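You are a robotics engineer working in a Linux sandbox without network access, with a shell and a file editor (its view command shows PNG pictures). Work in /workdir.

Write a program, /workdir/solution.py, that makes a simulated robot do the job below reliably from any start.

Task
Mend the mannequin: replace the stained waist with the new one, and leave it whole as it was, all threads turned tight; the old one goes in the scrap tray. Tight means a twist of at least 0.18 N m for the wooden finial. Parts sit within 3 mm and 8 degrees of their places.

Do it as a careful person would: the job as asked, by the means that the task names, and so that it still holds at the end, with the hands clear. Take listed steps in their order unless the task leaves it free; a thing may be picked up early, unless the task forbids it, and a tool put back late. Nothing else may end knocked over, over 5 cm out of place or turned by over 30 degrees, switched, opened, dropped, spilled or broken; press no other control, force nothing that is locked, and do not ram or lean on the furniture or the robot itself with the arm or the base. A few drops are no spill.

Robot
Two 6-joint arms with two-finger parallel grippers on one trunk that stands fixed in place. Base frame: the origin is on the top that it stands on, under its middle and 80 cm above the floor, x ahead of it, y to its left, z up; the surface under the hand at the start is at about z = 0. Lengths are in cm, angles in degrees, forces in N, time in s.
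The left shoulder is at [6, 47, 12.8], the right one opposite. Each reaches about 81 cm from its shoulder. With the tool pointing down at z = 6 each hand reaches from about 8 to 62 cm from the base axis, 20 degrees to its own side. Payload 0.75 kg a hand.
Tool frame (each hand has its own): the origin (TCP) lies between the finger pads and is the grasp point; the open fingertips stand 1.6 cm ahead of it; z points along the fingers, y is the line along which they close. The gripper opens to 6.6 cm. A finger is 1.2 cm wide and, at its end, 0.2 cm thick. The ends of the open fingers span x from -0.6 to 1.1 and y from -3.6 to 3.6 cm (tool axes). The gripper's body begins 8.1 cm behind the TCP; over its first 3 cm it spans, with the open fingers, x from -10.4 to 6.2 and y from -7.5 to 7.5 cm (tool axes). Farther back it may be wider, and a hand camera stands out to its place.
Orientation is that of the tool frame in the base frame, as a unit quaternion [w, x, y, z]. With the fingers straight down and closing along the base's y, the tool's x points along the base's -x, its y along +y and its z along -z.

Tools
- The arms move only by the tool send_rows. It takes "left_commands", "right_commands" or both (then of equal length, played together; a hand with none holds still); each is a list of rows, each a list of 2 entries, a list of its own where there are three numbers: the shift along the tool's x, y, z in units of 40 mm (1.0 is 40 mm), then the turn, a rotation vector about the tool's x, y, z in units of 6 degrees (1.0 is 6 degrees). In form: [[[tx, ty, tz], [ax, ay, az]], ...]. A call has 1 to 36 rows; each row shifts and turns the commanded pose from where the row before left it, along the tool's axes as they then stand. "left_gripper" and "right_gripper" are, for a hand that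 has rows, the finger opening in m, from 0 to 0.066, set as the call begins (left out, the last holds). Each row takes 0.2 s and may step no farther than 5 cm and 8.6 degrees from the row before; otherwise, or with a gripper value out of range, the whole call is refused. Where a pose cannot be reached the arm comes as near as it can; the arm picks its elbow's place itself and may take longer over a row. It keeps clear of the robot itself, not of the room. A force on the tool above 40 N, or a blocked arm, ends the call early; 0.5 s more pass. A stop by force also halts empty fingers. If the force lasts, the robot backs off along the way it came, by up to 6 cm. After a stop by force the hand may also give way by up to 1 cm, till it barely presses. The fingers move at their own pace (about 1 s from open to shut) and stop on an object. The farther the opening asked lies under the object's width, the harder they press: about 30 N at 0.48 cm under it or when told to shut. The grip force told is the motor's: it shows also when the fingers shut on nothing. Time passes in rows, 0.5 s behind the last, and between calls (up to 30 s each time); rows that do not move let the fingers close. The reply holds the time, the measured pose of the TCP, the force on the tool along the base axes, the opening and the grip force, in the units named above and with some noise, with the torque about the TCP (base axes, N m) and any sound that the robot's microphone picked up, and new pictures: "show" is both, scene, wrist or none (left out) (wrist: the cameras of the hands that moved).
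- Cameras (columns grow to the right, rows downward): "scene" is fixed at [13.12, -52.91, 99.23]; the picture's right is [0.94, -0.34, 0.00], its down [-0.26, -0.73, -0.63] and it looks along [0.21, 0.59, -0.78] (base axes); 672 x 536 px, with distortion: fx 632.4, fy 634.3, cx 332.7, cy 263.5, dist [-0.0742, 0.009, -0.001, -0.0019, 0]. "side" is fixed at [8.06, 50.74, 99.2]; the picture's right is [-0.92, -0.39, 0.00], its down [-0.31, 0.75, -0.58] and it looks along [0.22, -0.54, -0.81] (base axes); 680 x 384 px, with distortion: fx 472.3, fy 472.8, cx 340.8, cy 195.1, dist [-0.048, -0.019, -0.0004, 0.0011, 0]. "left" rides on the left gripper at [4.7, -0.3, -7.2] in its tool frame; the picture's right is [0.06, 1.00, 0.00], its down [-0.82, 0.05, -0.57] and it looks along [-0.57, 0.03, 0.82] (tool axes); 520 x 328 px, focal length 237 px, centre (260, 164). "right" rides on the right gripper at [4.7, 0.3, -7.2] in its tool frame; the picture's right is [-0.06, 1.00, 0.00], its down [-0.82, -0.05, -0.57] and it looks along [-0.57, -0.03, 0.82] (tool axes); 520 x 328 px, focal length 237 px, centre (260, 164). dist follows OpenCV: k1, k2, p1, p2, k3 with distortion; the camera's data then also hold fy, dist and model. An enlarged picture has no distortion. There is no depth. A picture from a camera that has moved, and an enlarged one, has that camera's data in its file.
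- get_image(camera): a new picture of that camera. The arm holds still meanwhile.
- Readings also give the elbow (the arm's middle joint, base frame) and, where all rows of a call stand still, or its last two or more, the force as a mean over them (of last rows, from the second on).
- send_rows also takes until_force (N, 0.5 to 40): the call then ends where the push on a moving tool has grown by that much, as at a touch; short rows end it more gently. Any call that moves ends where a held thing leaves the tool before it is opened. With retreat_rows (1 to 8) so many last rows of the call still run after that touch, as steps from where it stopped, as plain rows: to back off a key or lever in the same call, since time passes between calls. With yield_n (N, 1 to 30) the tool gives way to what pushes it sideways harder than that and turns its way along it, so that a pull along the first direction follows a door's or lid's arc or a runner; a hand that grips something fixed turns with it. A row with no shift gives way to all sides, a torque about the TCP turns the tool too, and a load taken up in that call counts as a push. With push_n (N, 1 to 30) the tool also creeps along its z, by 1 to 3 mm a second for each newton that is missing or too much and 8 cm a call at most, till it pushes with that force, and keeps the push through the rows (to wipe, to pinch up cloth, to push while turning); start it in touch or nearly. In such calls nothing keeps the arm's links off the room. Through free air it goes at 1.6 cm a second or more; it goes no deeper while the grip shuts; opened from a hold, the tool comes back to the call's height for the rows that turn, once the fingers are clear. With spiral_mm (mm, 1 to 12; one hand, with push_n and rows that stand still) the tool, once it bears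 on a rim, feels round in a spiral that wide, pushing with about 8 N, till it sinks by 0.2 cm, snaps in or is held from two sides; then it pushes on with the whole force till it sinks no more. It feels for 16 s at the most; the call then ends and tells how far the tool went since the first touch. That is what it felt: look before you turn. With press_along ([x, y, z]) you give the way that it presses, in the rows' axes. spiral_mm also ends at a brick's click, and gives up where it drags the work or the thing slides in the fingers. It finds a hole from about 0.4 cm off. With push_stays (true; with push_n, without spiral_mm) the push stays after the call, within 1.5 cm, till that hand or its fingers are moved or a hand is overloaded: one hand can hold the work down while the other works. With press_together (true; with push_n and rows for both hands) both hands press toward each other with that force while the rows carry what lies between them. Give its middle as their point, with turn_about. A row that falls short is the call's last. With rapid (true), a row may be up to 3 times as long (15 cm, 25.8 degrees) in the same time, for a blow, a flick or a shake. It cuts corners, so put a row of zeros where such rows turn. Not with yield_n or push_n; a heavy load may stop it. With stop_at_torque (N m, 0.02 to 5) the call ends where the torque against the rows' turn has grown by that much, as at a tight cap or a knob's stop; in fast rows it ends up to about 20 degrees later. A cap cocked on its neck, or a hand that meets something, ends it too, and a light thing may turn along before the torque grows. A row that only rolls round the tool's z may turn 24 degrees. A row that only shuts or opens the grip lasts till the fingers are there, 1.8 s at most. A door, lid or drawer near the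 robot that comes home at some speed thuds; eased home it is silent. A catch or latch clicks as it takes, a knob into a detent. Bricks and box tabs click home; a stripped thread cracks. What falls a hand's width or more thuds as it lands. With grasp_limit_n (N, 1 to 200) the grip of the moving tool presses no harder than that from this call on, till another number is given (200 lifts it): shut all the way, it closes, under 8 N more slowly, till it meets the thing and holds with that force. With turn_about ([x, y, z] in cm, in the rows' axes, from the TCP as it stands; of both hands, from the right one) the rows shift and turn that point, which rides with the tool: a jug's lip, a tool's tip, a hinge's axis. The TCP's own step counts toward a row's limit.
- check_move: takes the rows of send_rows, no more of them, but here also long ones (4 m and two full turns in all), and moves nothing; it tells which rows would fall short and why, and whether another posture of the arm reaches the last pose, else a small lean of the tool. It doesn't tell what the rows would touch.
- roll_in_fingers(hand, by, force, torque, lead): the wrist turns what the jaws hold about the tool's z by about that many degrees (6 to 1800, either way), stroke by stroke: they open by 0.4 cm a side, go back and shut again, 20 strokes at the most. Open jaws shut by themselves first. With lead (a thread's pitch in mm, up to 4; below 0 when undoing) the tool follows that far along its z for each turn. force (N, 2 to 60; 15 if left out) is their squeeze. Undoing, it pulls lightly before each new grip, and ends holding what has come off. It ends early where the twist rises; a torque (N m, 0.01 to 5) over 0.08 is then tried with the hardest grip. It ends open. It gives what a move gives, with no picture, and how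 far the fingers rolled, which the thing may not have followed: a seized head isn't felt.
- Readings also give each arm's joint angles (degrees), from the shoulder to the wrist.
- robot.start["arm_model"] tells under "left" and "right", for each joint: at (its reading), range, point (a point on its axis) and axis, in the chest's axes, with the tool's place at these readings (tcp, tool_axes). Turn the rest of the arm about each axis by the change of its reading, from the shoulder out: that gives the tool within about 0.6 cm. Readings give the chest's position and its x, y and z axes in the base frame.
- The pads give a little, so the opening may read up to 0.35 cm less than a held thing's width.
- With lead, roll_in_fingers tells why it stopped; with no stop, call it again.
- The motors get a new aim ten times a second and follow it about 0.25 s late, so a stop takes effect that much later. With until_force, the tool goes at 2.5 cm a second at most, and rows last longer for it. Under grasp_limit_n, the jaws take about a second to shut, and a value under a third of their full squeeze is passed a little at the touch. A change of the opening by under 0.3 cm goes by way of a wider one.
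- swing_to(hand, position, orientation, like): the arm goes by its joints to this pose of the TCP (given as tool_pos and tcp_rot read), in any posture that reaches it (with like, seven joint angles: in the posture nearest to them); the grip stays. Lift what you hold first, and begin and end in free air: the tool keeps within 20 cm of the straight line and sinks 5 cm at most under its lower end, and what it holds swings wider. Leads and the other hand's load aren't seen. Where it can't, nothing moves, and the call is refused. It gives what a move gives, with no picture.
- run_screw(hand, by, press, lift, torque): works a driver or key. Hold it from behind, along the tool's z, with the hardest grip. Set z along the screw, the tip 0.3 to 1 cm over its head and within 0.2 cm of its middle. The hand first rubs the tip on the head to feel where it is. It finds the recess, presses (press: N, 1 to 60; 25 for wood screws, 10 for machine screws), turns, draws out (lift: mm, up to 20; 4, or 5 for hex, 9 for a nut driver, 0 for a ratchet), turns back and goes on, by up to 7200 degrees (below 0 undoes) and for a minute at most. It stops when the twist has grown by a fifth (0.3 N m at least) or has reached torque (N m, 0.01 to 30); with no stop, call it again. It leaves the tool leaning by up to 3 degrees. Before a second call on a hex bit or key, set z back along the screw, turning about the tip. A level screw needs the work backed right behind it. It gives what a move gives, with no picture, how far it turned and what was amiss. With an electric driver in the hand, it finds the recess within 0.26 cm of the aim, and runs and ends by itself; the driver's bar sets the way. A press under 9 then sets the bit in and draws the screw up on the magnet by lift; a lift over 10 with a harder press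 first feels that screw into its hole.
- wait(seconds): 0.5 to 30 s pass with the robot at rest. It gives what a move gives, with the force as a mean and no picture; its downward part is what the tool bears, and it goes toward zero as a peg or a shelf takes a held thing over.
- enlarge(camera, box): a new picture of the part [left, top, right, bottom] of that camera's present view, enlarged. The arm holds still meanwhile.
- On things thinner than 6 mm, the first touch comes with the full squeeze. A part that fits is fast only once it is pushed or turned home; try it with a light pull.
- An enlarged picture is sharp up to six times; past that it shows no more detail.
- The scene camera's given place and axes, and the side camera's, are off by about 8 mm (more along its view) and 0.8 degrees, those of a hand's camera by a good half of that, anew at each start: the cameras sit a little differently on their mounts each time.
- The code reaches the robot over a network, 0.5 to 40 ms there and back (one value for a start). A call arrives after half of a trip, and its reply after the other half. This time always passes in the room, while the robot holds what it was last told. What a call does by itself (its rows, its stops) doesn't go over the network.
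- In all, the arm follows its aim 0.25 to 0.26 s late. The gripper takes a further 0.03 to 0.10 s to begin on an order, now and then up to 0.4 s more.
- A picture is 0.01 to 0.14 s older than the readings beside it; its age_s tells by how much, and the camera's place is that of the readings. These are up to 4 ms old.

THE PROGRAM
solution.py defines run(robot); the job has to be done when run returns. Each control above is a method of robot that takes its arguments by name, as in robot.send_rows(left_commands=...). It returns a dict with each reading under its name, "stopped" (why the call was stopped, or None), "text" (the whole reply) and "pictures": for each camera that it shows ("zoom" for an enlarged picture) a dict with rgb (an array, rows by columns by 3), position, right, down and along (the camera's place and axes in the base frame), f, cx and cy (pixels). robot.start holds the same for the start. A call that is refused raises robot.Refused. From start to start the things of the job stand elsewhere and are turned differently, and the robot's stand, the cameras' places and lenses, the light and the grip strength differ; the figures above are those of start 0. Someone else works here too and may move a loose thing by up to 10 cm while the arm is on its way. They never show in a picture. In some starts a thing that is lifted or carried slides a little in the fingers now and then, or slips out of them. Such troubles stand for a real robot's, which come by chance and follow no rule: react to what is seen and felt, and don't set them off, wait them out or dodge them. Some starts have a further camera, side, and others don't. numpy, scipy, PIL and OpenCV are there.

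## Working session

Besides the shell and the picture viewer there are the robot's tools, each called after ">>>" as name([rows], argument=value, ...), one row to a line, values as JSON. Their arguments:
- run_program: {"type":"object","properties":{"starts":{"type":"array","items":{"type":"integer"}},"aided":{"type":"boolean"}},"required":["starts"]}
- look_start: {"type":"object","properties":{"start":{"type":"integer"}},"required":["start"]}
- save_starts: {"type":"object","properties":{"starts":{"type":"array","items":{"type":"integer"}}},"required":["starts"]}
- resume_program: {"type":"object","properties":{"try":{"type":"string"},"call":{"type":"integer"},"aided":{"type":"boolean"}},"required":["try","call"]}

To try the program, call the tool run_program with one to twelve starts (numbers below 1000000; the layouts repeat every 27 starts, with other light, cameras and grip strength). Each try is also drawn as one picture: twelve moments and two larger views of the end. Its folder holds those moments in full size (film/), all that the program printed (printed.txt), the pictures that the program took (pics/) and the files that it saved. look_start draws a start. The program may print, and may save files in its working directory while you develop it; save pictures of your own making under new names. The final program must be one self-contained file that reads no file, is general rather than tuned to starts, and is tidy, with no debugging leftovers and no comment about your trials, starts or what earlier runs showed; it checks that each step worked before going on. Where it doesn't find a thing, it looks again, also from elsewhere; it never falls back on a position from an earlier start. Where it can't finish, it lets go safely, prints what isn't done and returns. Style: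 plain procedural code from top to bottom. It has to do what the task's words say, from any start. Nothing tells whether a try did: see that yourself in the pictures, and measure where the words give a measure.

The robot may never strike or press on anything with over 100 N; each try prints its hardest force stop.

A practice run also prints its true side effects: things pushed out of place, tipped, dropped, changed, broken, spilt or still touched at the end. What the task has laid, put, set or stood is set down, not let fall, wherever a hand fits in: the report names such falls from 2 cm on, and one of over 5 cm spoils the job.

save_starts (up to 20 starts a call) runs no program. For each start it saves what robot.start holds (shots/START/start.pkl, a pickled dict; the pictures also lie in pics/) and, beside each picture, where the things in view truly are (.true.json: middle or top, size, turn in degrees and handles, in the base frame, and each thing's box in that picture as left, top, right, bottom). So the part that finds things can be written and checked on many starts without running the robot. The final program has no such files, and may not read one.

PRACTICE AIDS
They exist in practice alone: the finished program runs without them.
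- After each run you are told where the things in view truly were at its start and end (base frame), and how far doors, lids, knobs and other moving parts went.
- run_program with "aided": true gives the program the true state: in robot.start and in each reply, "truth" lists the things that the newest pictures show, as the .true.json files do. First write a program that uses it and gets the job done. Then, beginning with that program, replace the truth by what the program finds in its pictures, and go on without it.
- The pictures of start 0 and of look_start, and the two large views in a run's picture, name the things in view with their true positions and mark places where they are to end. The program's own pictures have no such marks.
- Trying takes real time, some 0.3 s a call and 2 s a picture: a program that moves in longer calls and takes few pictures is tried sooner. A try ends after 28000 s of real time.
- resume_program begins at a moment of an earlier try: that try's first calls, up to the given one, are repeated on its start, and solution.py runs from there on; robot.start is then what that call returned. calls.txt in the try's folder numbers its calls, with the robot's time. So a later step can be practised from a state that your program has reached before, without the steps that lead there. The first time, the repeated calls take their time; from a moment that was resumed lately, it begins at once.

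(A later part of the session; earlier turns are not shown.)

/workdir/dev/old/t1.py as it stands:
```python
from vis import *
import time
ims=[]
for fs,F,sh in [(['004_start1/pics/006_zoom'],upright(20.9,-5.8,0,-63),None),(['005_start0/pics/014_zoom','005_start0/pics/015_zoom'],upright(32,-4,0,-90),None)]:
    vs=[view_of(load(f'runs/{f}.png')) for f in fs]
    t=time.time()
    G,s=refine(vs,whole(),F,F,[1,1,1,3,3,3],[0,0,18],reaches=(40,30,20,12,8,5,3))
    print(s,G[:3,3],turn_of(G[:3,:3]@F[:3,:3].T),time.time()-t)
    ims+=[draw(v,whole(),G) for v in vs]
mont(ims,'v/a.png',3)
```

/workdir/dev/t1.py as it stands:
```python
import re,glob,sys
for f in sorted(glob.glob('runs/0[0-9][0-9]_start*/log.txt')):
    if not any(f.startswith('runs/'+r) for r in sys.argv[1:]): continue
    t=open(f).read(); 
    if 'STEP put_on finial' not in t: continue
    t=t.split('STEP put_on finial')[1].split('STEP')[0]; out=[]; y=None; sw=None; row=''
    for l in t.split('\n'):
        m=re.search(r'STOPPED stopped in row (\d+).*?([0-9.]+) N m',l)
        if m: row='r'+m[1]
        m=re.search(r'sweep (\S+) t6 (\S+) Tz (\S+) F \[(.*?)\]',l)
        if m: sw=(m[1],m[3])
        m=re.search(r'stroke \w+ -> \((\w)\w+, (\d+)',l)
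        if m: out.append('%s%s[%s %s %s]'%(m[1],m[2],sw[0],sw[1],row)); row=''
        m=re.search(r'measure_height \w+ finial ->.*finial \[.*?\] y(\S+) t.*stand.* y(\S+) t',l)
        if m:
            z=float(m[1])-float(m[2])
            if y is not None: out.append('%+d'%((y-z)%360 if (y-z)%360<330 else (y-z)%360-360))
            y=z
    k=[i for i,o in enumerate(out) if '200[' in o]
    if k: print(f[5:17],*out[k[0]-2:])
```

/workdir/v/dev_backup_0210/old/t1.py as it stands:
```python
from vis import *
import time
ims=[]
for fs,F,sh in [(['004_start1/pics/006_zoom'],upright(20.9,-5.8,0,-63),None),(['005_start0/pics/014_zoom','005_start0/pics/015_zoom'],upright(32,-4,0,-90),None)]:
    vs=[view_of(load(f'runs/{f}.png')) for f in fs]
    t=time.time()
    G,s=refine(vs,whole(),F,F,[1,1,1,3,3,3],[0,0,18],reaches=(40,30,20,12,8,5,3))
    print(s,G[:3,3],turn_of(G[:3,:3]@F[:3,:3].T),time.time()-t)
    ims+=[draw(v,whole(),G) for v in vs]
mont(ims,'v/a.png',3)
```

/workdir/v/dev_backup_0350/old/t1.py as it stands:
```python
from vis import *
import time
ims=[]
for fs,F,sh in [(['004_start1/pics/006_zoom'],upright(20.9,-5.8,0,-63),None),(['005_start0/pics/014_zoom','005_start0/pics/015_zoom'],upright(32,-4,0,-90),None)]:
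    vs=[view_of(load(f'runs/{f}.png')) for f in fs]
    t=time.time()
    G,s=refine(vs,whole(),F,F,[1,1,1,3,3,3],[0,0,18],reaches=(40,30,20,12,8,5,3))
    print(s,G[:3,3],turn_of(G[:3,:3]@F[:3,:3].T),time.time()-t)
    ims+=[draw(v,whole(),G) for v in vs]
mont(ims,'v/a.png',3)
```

>>> run_program(starts=[159,160,161,162,163,164,165,166,167,168,169,170], aided=true)

```text
start 159: the program ran to its end; ended at 1375 s after 725 calls; force stops 0; side effects: none; picture: runs/032_start159/film.png
truly, at the start (base frame, cm): mannequin stand middle [32.0, -4.0, 13.0], turned -90.0 degrees; hip section middle [32.0, -4.0, 7.8], turned -90.0 degrees; waist middle [22.9, -17.3, 2.0], turned -161.0 degrees; bust section middle [31.8, -4.0, 17.3], turned -90.0 degrees; shoulder section middle [32.0, -4.0, 21.2], turned -90.0 degrees; neck section middle [32.0, -4.0, 23.7], turned -90.0 degrees; wooden finial middle [32.0, -4.0, 26.5], turned -90.0 degrees; stained waist middle [32.0, -4.0, 12.8], turned -90.0 degrees; scrap tray top [36.0, 18.0, 0.4], turned -90.0 degrees; yellow tailor chalk middle [37.6, -56.2, 0.4], turned -70.0 degrees; green tape measure middle [25.6, -61.0, 0.2], its own corners [[21.7, -54.7, 0.0], [27.1, -51.8, 0.0], [25.3, -52.3, 0.0], [19.9, -55.3, 0.0]], 97% lying open; curved ruler middle [47.7, 42.6, 0.1], turned -97.0 degrees; pattern weight middle [38.0, -68.0, 2.0], turned -90.0 degrees; spare part board middle [36.0, -25.0, 0.7], turned -90.0 degrees; scrap tray middle [36.0, 18.0, 1.5], turned -90.0 degrees; pattern weight middle [40.0, -76.5, 2.0], turned -90.0 degrees
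truly, at the end (base frame, cm): mannequin stand middle [32.0, -4.1, 13.0], turned -91.0 degrees; hip section middle [32.0, -4.1, 7.8], turned -91.0 degrees; waist middle [32.0, -4.0, 12.8], turned -91.0 degrees; bust section middle [31.8, -4.1, 17.3], turned -91.0 degrees; shoulder section middle [32.0, -4.1, 21.2], turned -91.0 degrees; neck section middle [32.0, -4.1, 23.7], turned -92.0 degrees; wooden finial middle [32.0, -4.1, 26.5], turned 18.0 degrees; stained waist middle [36.7, 18.3, 2.4], turned 0.0 degrees; scrap tray top [36.1, 17.9, 0.4], turned -90.0 degrees; yellow tailor chalk middle [37.6, -56.2, 0.4], turned -70.0 degrees; pattern weight middle [38.0, -68.0, 2.0], turned -90.0 degrees; curved ruler middle [47.7, 42.6, 0.1], turned -97.0 degrees; pattern weight middle [51.0, -75.0, 2.0], turned -90.0 degrees; pattern weight middle [40.0, -76.5, 2.0], turned -90.0 degrees; green tape measure middle [25.6, -61.0, 0.2], its own corners [[21.7, -54.7, 0.0], [27.1, -51.8, 0.0], [25.3, -52.3, 0.0], [19.9, -55.3, 0.0]], 97% lying open; spare part board middle [36.0, -25.0, 0.7], turned -90.0 degrees
The mannequin is mended.
0 | setbacks:

start 160: the program ran to its end; ended at 1317 s after 712 calls; force stops 0; side effects: none; picture: runs/032_start160/film.png
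truly, at the start (base frame, cm): mannequin stand middle [22.7, 7.8, 13.0], turned -90.0 degrees; hip section middle [22.7, 7.8, 7.8], turned -90.0 degrees; waist middle [46.8, -3.6, 2.0], turned 168.0 degrees; bust section middle [22.4, 7.8, 17.3], turned -90.0 degrees; shoulder section middle [22.7, 7.8, 21.2], turned -90.0 degrees; neck section middle [22.7, 7.8, 23.7], turned -90.0 degrees; wooden finial middle [22.7, 7.8, 26.5], turned -90.0 degrees; stained waist middle [22.7, 7.8, 12.8], turned -90.0 degrees; scrap tray top [36.0, 28.0, 0.4], turned -90.0 degrees; green tape measure middle [25.6, -51.0, 0.2], its own corners [[21.7, -44.7, 0.0], [27.1, -41.8, 0.0], [25.3, -42.3, 0.0], [19.9, -45.3, 0.0]], 97% lying open; yellow tailor chalk middle [37.6, -46.2, 0.4], turned -70.0 degrees; pattern weight middle [38.0, -58.0, 2.0], turned -90.0 degrees; curved ruler middle [47.7, 52.6, 0.1], turned -97.0 degrees; scrap tray middle [36.0, 28.0, 1.5], turned -90.0 degrees; pattern weight middle [40.0, -66.5, 2.0], turned -90.0 degrees; pattern weight middle [51.0, -65.0, 2.0], turned -90.0 degrees
truly, at the end (base frame, cm): mannequin stand middle [22.7, 7.8, 13.0], turned -90.0 degrees; hip section middle [22.7, 7.9, 7.8], turned -90.0 degrees; waist middle [22.7, 7.8, 12.8], turned -90.0 degrees; bust section middle [22.5, 7.8, 17.3], turned -90.0 degrees; shoulder section middle [22.6, 7.8, 21.2], turned -91.0 degrees; neck section middle [22.7, 7.8, 23.7], turned -91.0 degrees; wooden finial middle [22.7, 7.8, 26.5], turned -129.0 degrees; stained waist middle [36.2, 28.1, 2.4], turned 30.0 degrees; scrap tray top [36.0, 28.0, 0.4], turned -90.0 degrees; curved ruler middle [47.7, 52.6, 0.1], turned -97.0 degrees; pattern weight middle [51.0, -65.0, 2.0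], turned -90.0 degrees; pattern weight middle [38.0, -58.0, 2.0], turned -90.0 degrees; pattern weight middle [40.0, -66.5, 2.0], turned -90.0 degrees; yellow tailor chalk middle [37.6, -46.2, 0.4], turned -70.0 degrees; green tape measure middle [25.6, -51.0, 0.2], its own corners [[21.7, -44.7, 0.0], [27.1, -41.8, 0.0], [25.3, -42.3, 0.0], [19.9, -45.3, 0.0]], 97% lying open; scrap tray middle [36.0, 28.0, 1.5], turned -90.0 degrees
The mannequin is mended.
0 | setbacks:

start 161: the program ran to its end; ended at 1330 s after 711 calls; force stops 0; side effects: none; picture: runs/032_start161/film.png
truly, at the start (base frame, cm): mannequin stand middle [23.9, 3.7, 13.0], turned -92.0 degrees; hip section middle [23.9, 3.7, 7.8], turned -92.0 degrees; waist middle [38.8, 8.6, 2.0], turned -68.0 degrees; bust section middle [23.6, 3.7, 17.3], turned -92.0 degrees; shoulder section middle [23.9, 3.7, 21.2], turned -92.0 degrees; neck section middle [23.9, 3.7, 23.7], turned -92.0 degrees; wooden finial middle [23.9, 3.7, 26.5], turned -92.0 degrees; stained waist middle [23.9, 3.7, 12.8], turned -92.0 degrees; scrap tray top [36.0, 28.0, 0.4], turned -90.0 degrees; green tape measure middle [25.6, -51.0, 0.2], its own corners [[21.7, -44.7, 0.0], [27.1, -41.8, 0.0], [25.3, -42.3, 0.0], [19.9, -45.3, 0.0]], 97% lying open; yellow tailor chalk middle [37.6, -46.2, 0.4], turned -70.0 degrees; pattern weight middle [38.0, -58.0, 2.0], turned -90.0 degrees; curved ruler middle [47.7, 52.6, 0.1], turned -97.0 degrees; scrap tray middle [36.0, 28.0, 1.5], turned -90.0 degrees; pattern weight middle [40.0, -66.5, 2.0], turned -90.0 degrees; pattern weight middle [51.0, -65.0, 2.0], turned -90.0 degrees
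truly, at the end (base frame, cm): mannequin stand middle [23.9, 3.6, 13.0], turned -92.0 degrees; hip section middle [23.9, 3.6, 7.8], turned -92.0 degrees; waist middle [24.0, 3.6, 12.8], turned -92.0 degrees; bust section middle [23.7, 3.7, 17.3], turned -93.0 degrees; shoulder section middle [23.9, 3.7, 21.2], turned -93.0 degrees; neck section middle [23.9, 3.6, 23.7], turned -93.0 degrees; wooden finial middle [23.9, 3.6, 26.5], turned 80.0 degrees; stained waist middle [36.3, 28.3, 2.4], turned 30.0 degrees; scrap tray top [36.0, 28.0, 0.4], turned -90.0 degrees; curved ruler middle [47.7, 52.6, 0.1], turned -97.0 degrees; pattern weight middle [38.0, -58.0, 2.0], turned -90.0 degrees; pattern weight middle [51.0, -65.0, 2.0], turned -90.0 degrees; pattern weight middle [40.0, -66.5, 2.0], turned -90.0 degrees; yellow tailor chalk middle [37.6, -46.2, 0.4], turned -70.0 degrees; green tape measure middle [25.6, -51.0, 0.2], its own corners [[21.7, -44.7, 0.0], [27.1, -41.8, 0.0], [25.3, -42.3, 0.0], [19.9, -45.3, 0.0]], 97% lying open; scrap tray middle [36.0, 28.0, 1.5], turned -90.0 degrees
The mannequin is mended.
0 | setbacks:

start 162: the program ran to its end; ended at 1383 s after 762 calls; force stops 0; side effects: none; picture: runs/032_start162/film.png
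truly, at the start (base frame, cm): mannequin stand middle [32.0, -4.0, 13.0], turned -90.0 degrees; hip section middle [32.0, -4.0, 7.8], turned -90.0 degrees; waist middle [48.0, -23.3, 2.0], turned 91.0 degrees; bust section middle [31.8, -4.0, 17.3], turned -90.0 degrees; shoulder section middle [32.0, -4.0, 21.2], turned -90.0 degrees; neck section middle [32.0, -4.0, 23.7], turned -90.0 degrees; wooden finial middle [32.0, -4.0, 26.5], turned -90.0 degrees; stained waist middle [32.0, -4.0, 12.8], turned -90.0 degrees; scrap tray top [36.0, 18.0, 0.4], turned -90.0 degrees; yellow tailor chalk middle [37.6, -56.2, 0.4], turned -70.0 degrees; green tape measure middle [25.6, -61.0, 0.2], its own corners [[21.7, -54.7, 0.0], [27.1, -51.8, 0.0], [25.3, -52.3, 0.0], [19.9, -55.3, 0.0]], 97% lying open; curved ruler middle [47.7, 42.6, 0.1], turned -97.0 degrees; pattern weight middle [38.0, -68.0, 2.0], turned -90.0 degrees; spare part board middle [36.0, -25.0, 0.7], turned -90.0 degrees; scrap tray middle [36.0, 18.0, 1.5], turned -90.0 degrees; pattern weight middle [40.0, -76.5, 2.0], turned -90.0 degrees
truly, at the end (base frame, cm): mannequin stand middle [32.0, -4.0, 13.0], turned -90.0 degrees; hip section middle [32.0, -4.0, 7.8], turned -90.0 degrees; waist middle [32.0, -4.0, 12.8], turned -91.0 degrees; bust section middle [31.8, -4.0, 17.3], turned -90.0 degrees; shoulder section middle [32.1, -4.0, 21.2], turned -91.0 degrees; neck section middle [32.1, -3.9, 23.7], turned -91.0 degrees; wooden finial middle [32.0, -4.0, 26.5], turned 18.0 degrees; stained waist middle [36.1, 18.0, 2.4], turned 1.0 degrees; scrap tray top [36.1, 17.9, 0.4], turned -90.0 degrees; yellow tailor chalk middle [37.6, -56.2, 0.4], turned -70.0 degrees; pattern weight middle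 [38.0, -68.0, 2.0], turned -90.0 degrees; curved ruler middle [47.7, 42.6, 0.1], turned -97.0 degrees; pattern weight middle [51.0, -75.0, 2.0], turned -90.0 degrees; pattern weight middle [40.0, -76.5, 2.0], turned -90.0 degrees; green tape measure middle [25.6, -61.0, 0.2], its own corners [[21.7, -54.7, 0.0], [27.1, -51.8, 0.0], [25.3, -52.3, 0.0], [19.9, -55.3, 0.0]], 97% lying open; spare part board middle [36.0, -25.0, 0.7], turned -90.0 degrees
The mannequin is mended.
0 | setbacks:

start 163: the program ran to its end; ended at 1434 s after 735 calls; force stops 0; side effects: none; picture: runs/032_start163/film.png
truly, at the start (base frame, cm): mannequin stand middle [20.9, -5.8, 13.0], turned -63.0 degrees; hip section middle [20.9, -5.8, 7.8], turned -63.0 degrees; waist middle [39.3, -7.9, 2.0], turned -3.0 degrees; bust section middle [20.7, -5.9, 17.3], turned -63.0 degrees; shoulder section middle [20.9, -5.8, 21.2], turned -63.0 degrees; neck section middle [20.9, -5.8, 23.7], turned -63.0 degrees; wooden finial middle [20.9, -5.8, 26.5], turned -63.0 degrees; stained waist middle [20.9, -5.8, 12.8], turned -63.0 degrees; scrap tray top [36.0, 18.0, 0.4], turned -90.0 degrees; yellow tailor chalk middle [37.6, -56.2, 0.4], turned -70.0 degrees; green tape measure middle [25.6, -61.0, 0.2], its own corners [[21.7, -54.7, 0.0], [27.1, -51.8, 0.0], [25.3, -52.3, 0.0], [19.9, -55.3, 0.0]], 97% lying open; curved ruler middle [47.7, 42.6, 0.1], turned -97.0 degrees; pattern weight middle [38.0, -68.0, 2.0], turned -90.0 degrees; spare part board middle [36.0, -25.0, 0.7], turned -90.0 degrees; scrap tray middle [36.0, 18.0, 1.5], turned -90.0 degrees; pattern weight middle [40.0, -76.5, 2.0], turned -90.0 degrees
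truly, at the end (base frame, cm): mannequin stand middle [21.0, -5.7, 13.0], turned -63.0 degrees; hip section middle [21.0, -5.7, 7.8], turned -63.0 degrees; waist middle [21.0, -5.7, 12.8], turned -63.0 degrees; bust section middle [20.7, -5.9, 17.3], turned -63.0 degrees; shoulder section middle [21.0, -5.7, 21.2], turned -63.0 degrees; neck section middle [21.0, -5.7, 23.7], turned -63.0 degrees; wooden finial middle [21.0, -5.7, 26.5], turned 125.0 degrees; stained waist middle [36.8, 18.1, 2.4], turned -89.0 degrees; scrap tray top [36.1, 17.9, 0.4], turned -90.0 degrees; yellow tailor chalk middle [37.6, -56.2, 0.4], turned -70.0 degrees; pattern weight middle [38.0, -68.0, 2.0], turned -90.0 degrees; curved ruler middle [47.7, 42.6, 0.1], turned -97.0 degrees; pattern weight middle [51.0, -75.0, 2.0], turned -90.0 degrees; pattern weight middle [40.0, -76.5, 2.0], turned -90.0 degrees; green tape measure middle [25.6, -61.0, 0.2], its own corners [[21.7, -54.7, 0.0], [27.1, -51.8, 0.0], [25.3, -52.3, 0.0], [19.9, -55.3, 0.0]], 97% lying open; spare part board middle [36.0, -25.0, 0.7], turned -90.0 degrees
The mannequin is mended.
0 | setbacks:

start 164: the program ran to its end; ended at 1410 s after 749 calls; force stops 0; side effects: none; picture: runs/032_start164/film.png
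truly, at the start (base frame, cm): mannequin stand middle [32.0, -4.0, 13.0], turned -90.0 degrees; hip section middle [32.0, -4.0, 7.8], turned -90.0 degrees; waist middle [41.2, -15.3, 2.0], turned -168.0 degrees; bust section middle [31.8, -4.0, 17.3], turned -90.0 degrees; shoulder section middle [32.0, -4.0, 21.2], turned -90.0 degrees; neck section middle [32.0, -4.0, 23.7], turned -90.0 degrees; wooden finial middle [32.0, -4.0, 26.5], turned -90.0 degrees; stained waist middle [32.0, -4.0, 12.8], turned -90.0 degrees; scrap tray top [36.0, 18.0, 0.4], turned -90.0 degrees; yellow tailor chalk middle [37.6, -56.2, 0.4], turned -70.0 degrees; green tape measure middle [25.6, -61.0, 0.2], its own corners [[21.7, -54.7, 0.0], [27.1, -51.8, 0.0], [25.3, -52.3, 0.0], [19.9, -55.3, 0.0]], 97% lying open; curved ruler middle [47.7, 42.6, 0.1], turned -97.0 degrees; pattern weight middle [38.0, -68.0, 2.0], turned -90.0 degrees; spare part board middle [36.0, -25.0, 0.7], turned -90.0 degrees; scrap tray middle [36.0, 18.0, 1.5], turned -90.0 degrees; pattern weight middle [40.0, -76.5, 2.0], turned -90.0 degrees
truly, at the end (base frame, cm): mannequin stand middle [32.0, -4.0, 13.0], turned -90.0 degrees; hip section middle [32.0, -4.0, 7.8], turned -90.0 degrees; waist middle [32.0, -3.9, 12.8], turned -90.0 degrees; bust section middle [31.8, -3.9, 17.3], turned -91.0 degrees; shoulder section middle [32.0, -4.0, 21.2], turned -90.0 degrees; neck section middle [32.0, -4.0, 23.7], turned -91.0 degrees; wooden finial middle [32.0, -4.0, 26.5], turned 1.0 degrees; stained waist middle [36.0, 18.2, 2.4], turned 1.0 degrees; scrap tray top [36.0, 18.0, 0.4], turned -90.0 degrees; yellow tailor chalk middle [37.6, -56.2, 0.4], turned -70.0 degrees; pattern weight middle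 [38.0, -68.0, 2.0], turned -90.0 degrees; curved ruler middle [47.7, 42.6, 0.1], turned -97.0 degrees; pattern weight middle [51.0, -75.0, 2.0], turned -90.0 degrees; pattern weight middle [40.0, -76.5, 2.0], turned -90.0 degrees; green tape measure middle [25.6, -61.0, 0.2], its own corners [[21.7, -54.7, 0.0], [27.1, -51.8, 0.0], [25.3, -52.3, 0.0], [19.9, -55.3, 0.0]], 97% lying open; spare part board middle [36.0, -25.0, 0.7], turned -90.0 degrees
The mannequin is mended.
1 | setbacks: | the finial is not where it was

start 165: the program ran to its end; ended at 1431 s after 773 calls; force stops 0; side effects: none; picture: runs/032_start165/film.png
truly, at the start (base frame, cm): mannequin stand middle [20.8, -7.8, 13.0], turned -77.0 degrees; hip section middle [20.8, -7.8, 7.8], turned -77.0 degrees; waist middle [39.0, -1.2, 2.0], turned -108.0 degrees; bust section middle [20.6, -7.9, 17.3], turned -77.0 degrees; shoulder section middle [20.8, -7.8, 21.2], turned -77.0 degrees; neck section middle [20.8, -7.8, 23.7], turned -77.0 degrees; wooden finial middle [20.8, -7.8, 26.5], turned -77.0 degrees; stained waist middle [20.8, -7.8, 12.8], turned -77.0 degrees; scrap tray top [34.4, 17.7, 0.4], turned -91.0 degrees; yellow tailor chalk middle [37.6, -56.2, 0.4], turned -70.0 degrees; green tape measure middle [25.6, -61.0, 0.2], its own corners [[21.7, -54.7, 0.0], [27.1, -51.8, 0.0], [25.3, -52.3, 0.0], [19.9, -55.3, 0.0]], 97% lying open; curved ruler middle [47.7, 42.6, 0.1], turned -97.0 degrees; pattern weight middle [38.0, -68.0, 2.0], turned -90.0 degrees; spare part board middle [36.6, -25.5, 0.7], turned -90.0 degrees; scrap tray middle [34.4, 17.7, 1.5], turned -91.0 degrees; pattern weight middle [40.0, -76.5, 2.0], turned -90.0 degrees
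truly, at the end (base frame, cm): mannequin stand middle [20.9, -7.9, 13.0], turned -78.0 degrees; hip section middle [20.9, -7.9, 7.8], turned -78.0 degrees; waist middle [21.0, -7.9, 12.8], turned -78.0 degrees; bust section middle [20.7, -7.9, 17.3], turned -79.0 degrees; shoulder section middle [21.0, -7.9, 21.2], turned -79.0 degrees; neck section middle [21.0, -7.9, 23.7], turned -79.0 degrees; wooden finial middle [20.9, -7.9, 26.5], turned 54.0 degrees; stained waist middle [35.0, 17.8, 2.4], turned 89.0 degrees; scrap tray top [34.4, 17.8, 0.4], turned -91.0 degrees; yellow tailor chalk middle [37.6, -56.2, 0.4], turned -70.0 degrees; pattern weight middle [38.0, -68.0, 2.0], turned -90.0 degrees; curved ruler middle [47.7, 42.6, 0.1], turned -97.0 degrees; pattern weight middle [51.0, -75.0, 2.0], turned -90.0 degrees; pattern weight middle [40.0, -76.5, 2.0], turned -90.0 degrees; green tape measure middle [25.6, -61.0, 0.2], its own corners [[21.7, -54.7, 0.0], [27.1, -51.8, 0.0], [25.3, -52.3, 0.0], [19.9, -55.3, 0.0]], 97% lying open; spare part board middle [36.6, -25.5, 0.7], turned -90.0 degrees
The mannequin is mended.
0 | setbacks:

start 166: the program ran to its end; ended at 1469 s after 773 calls; force stops 0; side effects: none; picture: runs/032_start166/film.png
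truly, at the start (base frame, cm): mannequin stand middle [21.6, 6.8, 13.0], turned -82.0 degrees; hip section middle [21.6, 6.8, 7.8], turned -82.0 degrees; waist middle [39.9, 12.0, 2.0], turned 174.0 degrees; bust section middle [21.3, 6.8, 17.3], turned -82.0 degrees; shoulder section middle [21.6, 6.8, 21.2], turned -82.0 degrees; neck section middle [21.6, 6.8, 23.7], turned -82.0 degrees; wooden finial middle [21.6, 6.8, 26.5], turned -82.0 degrees; stained waist middle [21.6, 6.8, 12.8], turned -82.0 degrees; scrap tray top [36.0, 28.0, 0.4], turned -90.0 degrees; green tape measure middle [25.6, -51.0, 0.2], its own corners [[21.7, -44.7, 0.0], [27.1, -41.8, 0.0], [25.3, -42.3, 0.0], [19.9, -45.3, 0.0]], 97% lying open; yellow tailor chalk middle [37.6, -46.2, 0.4], turned -70.0 degrees; pattern weight middle [38.0, -58.0, 2.0], turned -90.0 degrees; pattern weight middle [40.0, -66.5, 2.0], turned -90.0 degrees; scrap tray middle [36.0, 28.0, 1.5], turned -90.0 degrees; pattern weight middle [51.0, -65.0, 2.0], turned -90.0 degrees
truly, at the end (base frame, cm): mannequin stand middle [21.6, 6.8, 13.0], turned -82.0 degrees; hip section middle [21.6, 6.8, 7.8], turned -83.0 degrees; waist middle [21.6, 6.8, 12.8], turned -83.0 degrees; bust section middle [21.4, 6.8, 17.3], turned -81.0 degrees; shoulder section middle [21.6, 6.9, 21.2], turned -83.0 degrees; neck section middle [21.6, 6.8, 23.7], turned -83.0 degrees; wooden finial middle [21.6, 6.8, 26.5], turned 114.0 degrees; stained waist middle [36.4, 28.2, 2.4], turned 30.0 degrees; scrap tray top [36.0, 28.0, 0.4], turned -90.0 degrees; pattern weight middle [51.0, -65.0, 2.0], turned -90.0 degrees; curved ruler middle [47.7, 52.6, 0.1], turned -97.0 degrees; pattern weight middle [38.0, -58.0,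 2.0], turned -90.0 degrees; pattern weight middle [40.0, -66.5, 2.0], turned -90.0 degrees; yellow tailor chalk middle [37.6, -46.2, 0.4], turned -70.0 degrees; green tape measure middle [25.6, -51.0, 0.2], its own corners [[21.7, -44.7, 0.0], [27.1, -41.8, 0.0], [25.3, -42.3, 0.0], [19.9, -45.3, 0.0]], 97% lying open; scrap tray middle [36.0, 28.0, 1.5], turned -90.0 degrees
The mannequin is mended.
0 | setbacks:

start 167: the program ran to its end; ended at 1476 s after 812 calls; force stops 0; side effects: none; picture: runs/032_start167/film.png
truly, at the start (base frame, cm): mannequin stand middle [32.0, 1.0, 13.0], turned -90.0 degrees; hip section middle [32.0, 1.0, 7.8], turned -90.0 degrees; waist middle [48.8, -14.9, 2.0], turned 21.0 degrees; bust section middle [31.8, 1.0, 17.3], turned -90.0 degrees; shoulder section middle [32.0, 1.0, 21.2], turned -90.0 degrees; neck section middle [32.0, 1.0, 23.7], turned -90.0 degrees; wooden finial middle [32.0, 1.0, 26.5], turned -90.0 degrees; stained waist middle [32.0, 1.0, 12.8], turned -90.0 degrees; scrap tray top [36.0, 23.0, 0.4], turned -90.0 degrees; yellow tailor chalk middle [37.6, -51.2, 0.4], turned -70.0 degrees; green tape measure middle [25.6, -56.0, 0.2], its own corners [[21.7, -49.7, 0.0], [27.1, -46.8, 0.0], [25.3, -47.3, 0.0], [19.9, -50.3, 0.0]], 97% lying open; curved ruler middle [47.7, 47.6, 0.1], turned -97.0 degrees; pattern weight middle [38.0, -63.0, 2.0], turned -90.0 degrees; scrap tray middle [36.0, 23.0, 1.5], turned -90.0 degrees; pattern weight middle [40.0, -71.5, 2.0], turned -90.0 degrees; spare part board middle [36.0, -20.0, 0.7], turned -90.0 degrees
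truly, at the end (base frame, cm): mannequin stand middle [32.0, 1.1, 13.0], turned -90.0 degrees; hip section middle [32.0, 1.1, 7.8], turned -90.0 degrees; waist middle [32.0, 1.0, 12.8], turned -91.0 degrees; bust section middle [31.8, 1.0, 17.3], turned -90.0 degrees; shoulder section middle [32.0, 1.1, 21.2], turned -91.0 degrees; neck section middle [32.0, 1.1, 23.7], turned -94.0 degrees; wooden finial middle [32.0, 1.1, 26.5], turned 59.0 degrees; stained waist middle [36.0, 23.2, 2.4], turned 30.0 degrees; scrap tray top [36.1, 23.0, 0.4], turned -90.0 degrees; curved ruler middle [47.7, 47.6, 0.1], turned -97.0 degrees; pattern weight middle [38.0, -63.0, 2.0], turned -90.0 degrees; yellow tailor chalk middle [37.6, -51.2, 0.4], turned -70.0 degrees; pattern weight middle [51.0, -70.0, 2.0], turned -90.0 degrees; pattern weight middle [40.0, -71.5, 2.0], turned -90.0 degrees; green tape measure middle [25.6, -56.0, 0.2], its own corners [[21.7, -49.7, 0.0], [27.1, -46.8, 0.0], [25.3, -47.3, 0.0], [19.9, -50.3, 0.0]], 97% lying open; scrap tray middle [36.1, 23.0, 1.5], turned -90.0 degrees
The mannequin is mended.
0 | setbacks:

start 168: the program ran to its end; ended at 1348 s after 743 calls; force stops 0; side effects: none; picture: runs/032_start168/film.png
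truly, at the start (base frame, cm): mannequin stand middle [32.0, -4.0, 13.0], turned -90.0 degrees; hip section middle [32.0, -4.0, 7.8], turned -90.0 degrees; waist middle [21.6, -17.3, 2.0], turned 165.0 degrees; bust section middle [31.8, -4.0, 17.3], turned -90.0 degrees; shoulder section middle [32.0, -4.0, 21.2], turned -90.0 degrees; neck section middle [32.0, -4.0, 23.7], turned -90.0 degrees; wooden finial middle [32.0, -4.0, 26.5], turned -90.0 degrees; stained waist middle [32.0, -4.0, 12.8], turned -90.0 degrees; scrap tray top [36.0, 18.0, 0.4], turned -90.0 degrees; yellow tailor chalk middle [37.6, -56.2, 0.4], turned -70.0 degrees; curved ruler middle [47.7, 42.6, 0.1], turned -97.0 degrees; green tape measure middle [25.6, -61.0, 0.2], its own corners [[21.7, -54.7, 0.0], [27.1, -51.8, 0.0], [25.3, -52.3, 0.0], [19.9, -55.3, 0.0]], 97% lying open; pattern weight middle [38.0, -68.0, 2.0], turned -90.0 degrees; spare part board middle [36.0, -25.0, 0.7], turned -90.0 degrees; scrap tray middle [36.0, 18.0, 1.5], turned -90.0 degrees; pattern weight middle [40.0, -76.5, 2.0], turned -90.0 degrees
truly, at the end (base frame, cm): mannequin stand middle [32.0, -4.0, 13.0], turned -90.0 degrees; hip section middle [32.0, -3.9, 7.8], turned -90.0 degrees; waist middle [32.0, -4.0, 12.8], turned -90.0 degrees; bust section middle [31.8, -3.9, 17.3], turned -90.0 degrees; shoulder section middle [32.0, -3.9, 21.2], turned -90.0 degrees; neck section middle [32.0, -4.0, 23.7], turned -91.0 degrees; wooden finial middle [32.0, -4.0, 26.5], turned 44.0 degrees; stained waist middle [34.7, 20.9, 2.4], turned 3.0 degrees; scrap tray top [36.0, 18.0, 0.4], turned -90.0 degrees; yellow tailor chalk middle [37.6, -56.2, 0.4], turned -70.0 degrees; pattern weight middle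 [38.0, -68.0, 2.0], turned -90.0 degrees; curved ruler middle [47.7, 42.6, 0.1], turned -97.0 degrees; pattern weight middle [51.0, -75.0, 2.0], turned -90.0 degrees; pattern weight middle [40.0, -76.5, 2.0], turned -90.0 degrees; green tape measure middle [25.6, -61.0, 0.2], its own corners [[21.7, -54.7, 0.0], [27.1, -51.8, 0.0], [25.3, -52.3, 0.0], [19.9, -55.3, 0.0]], 97% lying open; spare part board middle [36.0, -25.0, 0.7], turned -90.0 degrees
The mannequin is mended.
0 | setbacks:

start 169: the program ran to its end; ended at 1377 s after 745 calls; force stops 0; side effects: none; picture: runs/032_start169/film.png
truly, at the start (base frame, cm): mannequin stand middle [32.0, 1.0, 13.0], turned -90.0 degrees; hip section middle [32.0, 1.0, 7.8], turned -90.0 degrees; waist middle [23.4, -12.1, 2.0], turned -10.0 degrees; bust section middle [31.8, 1.0, 17.3], turned -90.0 degrees; shoulder section middle [32.0, 1.0, 21.2], turned -90.0 degrees; neck section middle [32.0, 1.0, 23.7], turned -90.0 degrees; wooden finial middle [32.0, 1.0, 26.5], turned -90.0 degrees; stained waist middle [32.0, 1.0, 12.8], turned -90.0 degrees; scrap tray top [36.0, 23.0, 0.4], turned -90.0 degrees; yellow tailor chalk middle [37.6, -51.2, 0.4], turned -70.0 degrees; green tape measure middle [25.6, -56.0, 0.2], its own corners [[21.7, -49.7, 0.0], [27.1, -46.8, 0.0], [25.3, -47.3, 0.0], [19.9, -50.3, 0.0]], 97% lying open; curved ruler middle [47.7, 47.6, 0.1], turned -97.0 degrees; pattern weight middle [38.0, -63.0, 2.0], turned -90.0 degrees; scrap tray middle [36.0, 23.0, 1.5], turned -90.0 degrees; pattern weight middle [40.0, -71.5, 2.0], turned -90.0 degrees; spare part board middle [36.7, -19.1, 0.7], turned -91.0 degrees
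truly, at the end (base frame, cm): mannequin stand middle [32.0, 1.1, 13.0], turned -90.0 degrees; hip section middle [32.0, 1.1, 7.8], turned -90.0 degrees; waist middle [32.0, 1.1, 12.8], turned -90.0 degrees; bust section middle [31.8, 1.1, 17.3], turned -91.0 degrees; shoulder section middle [32.0, 1.1, 21.2], turned -91.0 degrees; neck section middle [31.9, 1.1, 23.7], turned -91.0 degrees; wooden finial middle [32.0, 1.1, 26.5], turned -98.0 degrees; stained waist middle [36.5, 22.9, 2.4], turned -1.0 degrees; scrap tray top [36.0, 22.9, 0.4], turned -90.0 degrees; curved ruler middle [47.7, 47.6, 0.1], turned -97.0 degrees; yellow tailor chalk middle [37.6, -51.2, 0.4], turned -70.0 degrees; pattern weight middle [38.0, -63.0, 2.0], turned -90.0 degrees; pattern weight middle [51.0, -70.0, 2.0], turned -90.0 degrees; pattern weight middle [40.0, -71.5, 2.0], turned -90.0 degrees; green tape measure middle [25.6, -56.0, 0.2], its own corners [[21.7, -49.7, 0.0], [27.1, -46.8, 0.0], [25.3, -47.3, 0.0], [19.9, -50.3, 0.0]], 97% lying open; scrap tray middle [36.0, 22.9, 1.5], turned -90.0 degrees
The mannequin is mended.
0 | setbacks:

start 170: the program ran to its end; ended at 1447 s after 787 calls; force stops 0; side effects: none; picture: runs/032_start170/film.png
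truly, at the start (base frame, cm): mannequin stand middle [28.2, -4.5, 13.0], turned -87.0 degrees; hip section middle [28.2, -4.5, 7.8], turned -87.0 degrees; waist middle [25.9, -21.4, 2.0], turned 102.0 degrees; bust section middle [27.9, -4.5, 17.3], turned -87.0 degrees; shoulder section middle [28.2, -4.5, 21.2], turned -87.0 degrees; neck section middle [28.2, -4.5, 23.7], turned -87.0 degrees; wooden finial middle [28.2, -4.5, 26.5], turned -87.0 degrees; stained waist middle [28.2, -4.5, 12.8], turned -87.0 degrees; scrap tray top [36.0, 18.0, 0.4], turned -90.0 degrees; yellow tailor chalk middle [37.6, -56.2, 0.4], turned -70.0 degrees; curved ruler middle [47.7, 42.6, 0.1], turned -97.0 degrees; green tape measure middle [25.6, -61.0, 0.2], its own corners [[21.7, -54.7, 0.0], [27.1, -51.8, 0.0], [25.3, -52.3, 0.0], [19.9, -55.3, 0.0]], 97% lying open; pattern weight middle [38.0, -68.0, 2.0], turned -90.0 degrees; spare part board middle [36.0, -25.0, 0.7], turned -90.0 degrees; scrap tray middle [36.0, 18.0, 1.5], turned -90.0 degrees; pattern weight middle [40.0, -76.5, 2.0], turned -90.0 degrees
truly, at the end (base frame, cm): mannequin stand middle [28.1, -4.3, 13.0], turned -88.0 degrees; hip section middle [28.1, -4.3, 7.8], turned -89.0 degrees; waist middle [28.1, -4.3, 12.8], turned -89.0 degrees; bust section middle [27.9, -4.3, 17.3], turned -88.0 degrees; shoulder section middle [28.2, -4.3, 21.2], turned -88.0 degrees; neck section middle [28.2, -4.4, 23.7], turned -88.0 degrees; wooden finial middle [28.1, -4.3, 26.5], turned 70.0 degrees; stained waist middle [36.5, 18.3, 2.4], turned 1.0 degrees; scrap tray top [36.1, 17.9, 0.4], turned -90.0 degrees; yellow tailor chalk middle [37.6, -56.2, 0.4], turned -70.0 degrees; curved ruler middle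 [47.7, 42.6, 0.1], turned -97.0 degrees; pattern weight middle [38.0, -68.0, 2.0], turned -90.0 degrees; pattern weight middle [51.0, -75.0, 2.0], turned -90.0 degrees; pattern weight middle [40.0, -76.5, 2.0], turned -90.0 degrees; green tape measure middle [25.6, -61.0, 0.2], its own corners [[21.7, -54.7, 0.0], [27.1, -51.8, 0.0], [25.3, -52.3, 0.0], [19.9, -55.3, 0.0]], 97% lying open; spare part board middle [36.0, -25.0, 0.7], turned -90.0 degrees
The mannequin is mended.
0 | setbacks:
```

```bash
cd /workdir; for d in runs/032_start*; do echo -n "${d:5} "; grep -h "^PROBE " $d/log.txt | cut -c6-220; done; python3 dev/t1.py 032; grep -H "RESYNC\|SETBACK\|MOVED\|CRASH\|>>" runs/032_*/log.txt | cut -c6-200; n=$(grep -n "STEP scrap" runs/032_start168/log.txt | head -1 | cut -d: -f1); sed -n "$((n)),$((n+50))p" runs/032_start168/log.txt | cut -c1-200
```

```text
032_start159  0.08/0/2 0.16/0/4 0.09/0/6 0.11/0/8 0.13/0/10 0.31/0/12 0.35/1/14 0.25/2/16 0.34/3/17 0.27/5/19 0.41/6/22 0.43/8/24
032_start160  0.11/0/1 0.12/0/4 0.34/0/5 0.30/0/7 0.46/1/9
032_start161  0.08/0/2 0.19/0/3 0.31/0/6 0.33/1/7 0.32/3/9 0.33/4/11 0.30/6/13 0.41/8/16 0.43/9/17
032_start162  0.21/0/2 0.18/0/3 0.15/0/6 0.11/1/7 0.10/1/10 0.02/1/12 0.18/1/13 0.28/1/16 0.31/1/18 0.29/1/20 0.37/3/22 0.49/4/24
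032_start163  0.34/0/1 0.39/0/3 0.47/0/5
032_start164  0.18/0/2 0.30/0/3 0.43/1/6
032_start165  0.30/0/1 0.39/1/4 0.31/1/5 0.33/1/7 0.30/1/9 0.25/1/11 0.15/1/14 0.20/1/16 0.03/1/18 0.12/1/19 -0.05/1/22 0.02/1/23 -0.11/1/25 0.18/1/27 0.22/1/29 0.32/2/31
032_start166  0.16/0/1 0.26/0/3 0.36/1/5 0.25/3/8 0.41/5/10 0.38/6/11 0.41/8/13 0.42/10/15 0.42/12/18
032_start167  0.26/0/1 0.24/2/5 0.19/4/6 0.34/6/8 0.32/7/10 0.35/9/12 0.33/11/14 0.39/13/16
032_start168  0.32/0/1 0.26/1/3 0.23/1/6 0.13/1/8 0.10/1/10 0.31/1/12 0.24/2/14 0.30/2/15 0.10/2/17 0.09/2/20 -0.01/2/22 0.05/2/23 0.15/2/26 0.07/2/27 0.26/2/29 0.37/2/32
032_start169  0.07/0/1 0.15/0/3 0.27/0/5 0.27/0/7 0.36/2/10 0.33/3/11 0.29/4/13 0.30/6/15 0.41/8/17 0.44/9/19
032_start170  0.20/0/1 0.36/1/4 0.09/0/6 0.29/1/8 0.40/2/10 0.37/3/12 0.37/4/14 0.36/5/16 0.39/5/17 0.28/6/19 0.26/6/21 0.31/6/24 0.23/6/25 0.19/7/28 0.27/7/29 0.22/7/31
032_start159 T10[-30 -0.08 ] +131 F200[-39 0.12 ] +24 T200[-16 -0.2 ] +7 T200[-15 -0.36 ] +1
032_start160 T10[-93 -0.1 ] +93 F200[-40 0.46 ] +28 T200[-3 -0.33 ] +0 F200[-41 0.13 ] +6 T200[-9 -0.17 ] +0 T200[-9 -0.15 ] +0
032_start161 T10[-40 -0.12 ] +113 T200[-18 -0.1 ] +18 T200[-10 -0.21 ] +0
032_start162 T10[-114 -0.18 ] +112 F200[-39 0.31 ] +25 T200[-3 -0.28 ] +0 T200[-24 -0.23 ] +1
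032_start163 T10[-17 -0.12 ] +110 T200[-39 0.02 ] +33 T200[-11 -0.19 ] +0
032_start164 T10[-23 -0.14 ] +123 F200[-38 0.36 ] +25 T200[-9 -0.1 ] +5 T200[-8 -0.22 ] +0
032_start165 T10[-17 -0.06 ] +116 F200[-39 0.32 ] +22 T200[-4 -0.17 ] +0 F200[-39 0.49 ] +8 T200[-2 -0.18 ] +0 T200[-34 -0.24 ] +0
032_start166 T10[-22 -0.17 ] +124 F200[-40 0.31 ] +25 T200[-4 -0.32 ] +1 T200[-6 -0.26 ] +1
032_start167 T10[-21 -0.08 ] +0 F200[-40 0.07 ] +40 F200[-40 0.06 ] +39 F200[-39 0.09 ] +39 F200[-40 0.05 ] +39 T200[-9 -0.11 ] +8 T200[-7 -0.2 ] +6
032_start168 T10[-46 -0.08 ] +103 T200[-7 -0.2 ] +6 T200[-10 -0.09 ] +7
032_start169 T10[-33 -0.13 ] +27 T200[-15 -0.23 ] +19 T200[-11 -0.24 ] +2
032_start170 T10[-23 -0.11 ] +1 T200[-7 -0.28 ] +0 T200[-8 -0.28 ] +0
032_start159/log.txt:[670 t1306] RESYNC right [1.35 1.78]
032_start161/log.txt:[660 t1264] RESYNC left [0.93 1.31]
032_start164/log.txt:[531 t914]    MOVED finial since 530 [20.6, 8.1, 1.7] 116.0 -> [14.4, 7.7, 1.7] 116.0 tilt 0
032_start164/log.txt:[533 t916] SETBACK the finial is not where it was ['put_on', 'move', 'approach', 'look_at']
032_start166/log.txt:[722 t1403] RESYNC left [1.19 1.54]
032_start168/log.txt:[363 t692]    MOVED stained waist since 362 [36.2, 18.2, 2.4] 0.0 -> [34.7, 20.9, 2.4] 3.0 tilt 0
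032_start169/log.txt:[535 t904] RESYNC left [2.12 2.53]
032_start169/log.txt:[539 t911] RESYNC left [1.64 2.94]
[256 t527] STEP scrap stained waist
[259 t535] find_on_post tray -> False
[261 t535]    #54 spot scene tray 0.73 [-0.62 -0.26  0.03] [-0.2  0.4  0.2] 0.5s tray(old) [36.0, 18.0, 1.5] y-90.0 t0
[261 t535] find tray -> (array([34.39, 17.77, -0.  ]), 90, 'tray(old) [36.0, 18.0, 1.5] y-90.0 t0')
[261 t535] plan_leg stained waist -> ('left', 58, array([34.39, 17.77,  0.4 ]), 0)
[263 t541]    #55 look_at_stand left stand 0.79 [ 0.05  0.06 -0.06] [-0.2  0.  -0.2] 0.4s stand [32.0, -4.0, 13.0] y-90.0 t0
[264 t543]       glide approach z17.8 [ 0.05  0.15 -0.06] 0.3 F [-4.7  6.2  0.1] g 6.59
[265 t545]       glide approach z16.0 [0.04 0.01 0.04] 0.2 F [-5.1  6.   0.4] g 6.59
[266 t545]    #56 look_at_stand left stand 0.82 [ 0.01 -0.   -0.02] [-0.2  0.   0.1] 0.4s stand [32.0, -4.0, 13.0] y-90.0 t0
[267 t547]       glide settle z14.1 [-0.01 -0.01 -0.11] 0.2 F [-3.7  7.5  0.5] g 6.59
[268 t549] grasp left stained waist -> 4.64
[269 t551]       glide lift z15.1 [-0.1  -0.09 -0.82] 0.6 F [ 2.4 -7.1 -9.4] g 4.64
[270 t553]       glide lift z18.4 [-0.11 -0.05 -0.6 ] 0.7 F [  4.6 -10.8 -10.1] g 4.64
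[271 t555]       glide lift z21.7 [-0.11 -0.05 -0.21] 0.9 F [  5.   -9.9 -10. ] g 4.64
[272 t557]       glide lift z25.1 [-0.17 -0.03 -0.25] 0.3 F [ 5.2 -8.7 -9.2] g 4.64
[273 t560]       glide lift z28.4 [-0.15  0.23  0.88] 0.6 F [ 2.4 -3.3 -4.1] g 4.64
[274 t561]       glide lift z31.7 [-0.2   0.09  0.32] 0.8 F [-5.   5.7 -4.9] g 4.64
[275 t561]    #57 look_in_hand left stained waist 0.84 [ 0.11  0.02 -0.03] [-0.3 -0.5 -0.2] 0.2s stained waist [31.9, -3.8, 30.8] y-90.0 t1
[277 t568]    #58 look_in_hand left stained waist 0.79 [ 0.   -0.01 -0.01] [ 0.3 -0.3  0.2] 0.2s stained waist [36.2, 18.6, 9.7] y1.0 t0
[278 t570]       glide lower z9.7 [0.07 0.03 0.08] 0.2 F [-0.2 -0.1  1.6] g 4.64
[279 t571]       glide lower z8.3 [0.06 0.03 0.02] 0.1 F [-0.3 -1.6  2.5] g 4.64
[280 t573]       glide lower z7.6 [0.06 0.   0.08] 0.2 F [ 1.3 -1.   3.6] g 4.64
[281 t574]       glide lower z6.9 [0.05 0.01 0.02] 0.2 F [ 0.2 -2.   3.9] g 4.64
[282 t575]       glide lower z6.2 [ 0.04  0.01 -0.01] 0.2 F [ 0.  -0.6  3. ] g 4.64
[283 t576]       glide lower z5.5 [ 0.09 -0.01  0.02] 0.3 F [ 0.3 -1.7  3.6] g 4.64
[284 t578]       glide lower z4.8 [0.03 0.09 0.03] 0.2 F [ 0.2 -0.7  2.6] g 4.64
[285 t579]       glide lower z4.4 [ 0.03  0.04 -0.12] 0.2 F [-1.2  1.9  2.7] g 4.64
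[286 t580]       glide lower z4.0 [ 0.02 -0.05  0.05] 0.2 F [-0.2  0.3  2.4] g 4.64
[287 t582]       glide lower z3.6 [ 0.04 -0.05  0.14] 0.3 F [-0.2  0.3  4.2] g 4.64
[288 t583]       glide lower z3.2 [ 0.12 -0.16  0.5 ] 0.9 F [-2.2  3.1 11.4] g 4.64
[289 t584] lower left -> (np.float64(0.0), True)
[291 t586]       glide draw_back z5.0 [-0.    0.03 -0.1 ] 0.5 F [ 3.  -6.6 -5.2] g 6.24
[293 t590]       glide draw_back z7.9 [-0.12  0.1   0.02] 0.3 F [ 2.8 -6.4 -5.2] g 6.59
[294 t590]    #59 look_at left stained waist 0.69 [0.04 0.01 0.05] [-0.1 -0.3 -0.5] 0.2s stained waist [36.2, 18.2, 2.4] y0.0 t0
[297 t597] find_on_post tray -> False
[299 t597]    #60 spot scene tray 0.72 [-0.56 -0.28  0.02] [-0.2  0.4  0.2] 0.5s tray(old) [36.1, 18.0, 1.5] y-90.0 t0
[299 t597] find tray -> (array([34.45, 17.73,  0.  ]), 90, 'tray(old) [36.1, 18.0, 1.5] y-90.0 t0')
[299 t597] STEP put_on new waist
[301 t597] plan_leg new waist -> ('right', 58, array([30.37, -4.52, 10.8 ]), -90)
[304 t606]    #61 look_at right new waist 0.72 [0.26 0.   0.  ] [ 0.  -0.5  0.1] 0.2s new waist [21.6, -17.3, 2.0] y165.0 t0
[305 t608]       glide approach z7.0 [-0.01  0.07 -0.02] 0.4 F [-2.7  6.6 -2.2] g 6.59
[306 t610]       glide approach z5.2 [ 0.12 -0.03 -0.1 ] 0.5 F [-1.1  1.5  3.3] g 6.59
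[307 t610]    #62 look_at right new waist 0.78 [-0.04  0.02 -0.02] [ 0.2 -0.4 -0.2] 0.2s new waist [21.6, -17.3, 2.0] y165.0 t0
[308 t612]       glide settle z3.3 [-0.01  0.07  0.12] 0.3 F [-1.5  0.8  2.6] g 6.59
[309 t613] grasp right new waist -> 4.64
[310 t615]       glide lift z4.4 [ 0.01 -0.08  0.02] 0.5 F [ 1.2  1.5 -6. ] g 4.64
[311 t617]       glide lift z7.7 [-0.05 -0.05 -0.04] 0.1 F [ 0.3  2.7 -5.7] g 4.64
[312 t619]       glide lift z10.9 [-0.1  -0.11  0.15] 0.2 F [-0.4  1.4 -5.1] g 4.64
[313 t619]    #63 look_in_hand right new waist 0.84 [ 0.03  0.   -0.04] [0.1 0.1 0.5] 0.2s new waist [21.6, -17.4, 9.7] y166.0 t0
[315 t626]    #64 look_at_stand right stand 0.69 [-0.02 -0.02  0.01] [-0.   0.1 -0.2] 0.2s stand [32.0, -4.0, 13.0] y-90.0 t0
[317 t629]    #65 look_at_stand right stand 0.68 [ 0.13 -0.18  0.12] [-0.1  0.1 -0.1] 0.2s stand [32.0, -4.0, 13.0] y-90.0 t0
```

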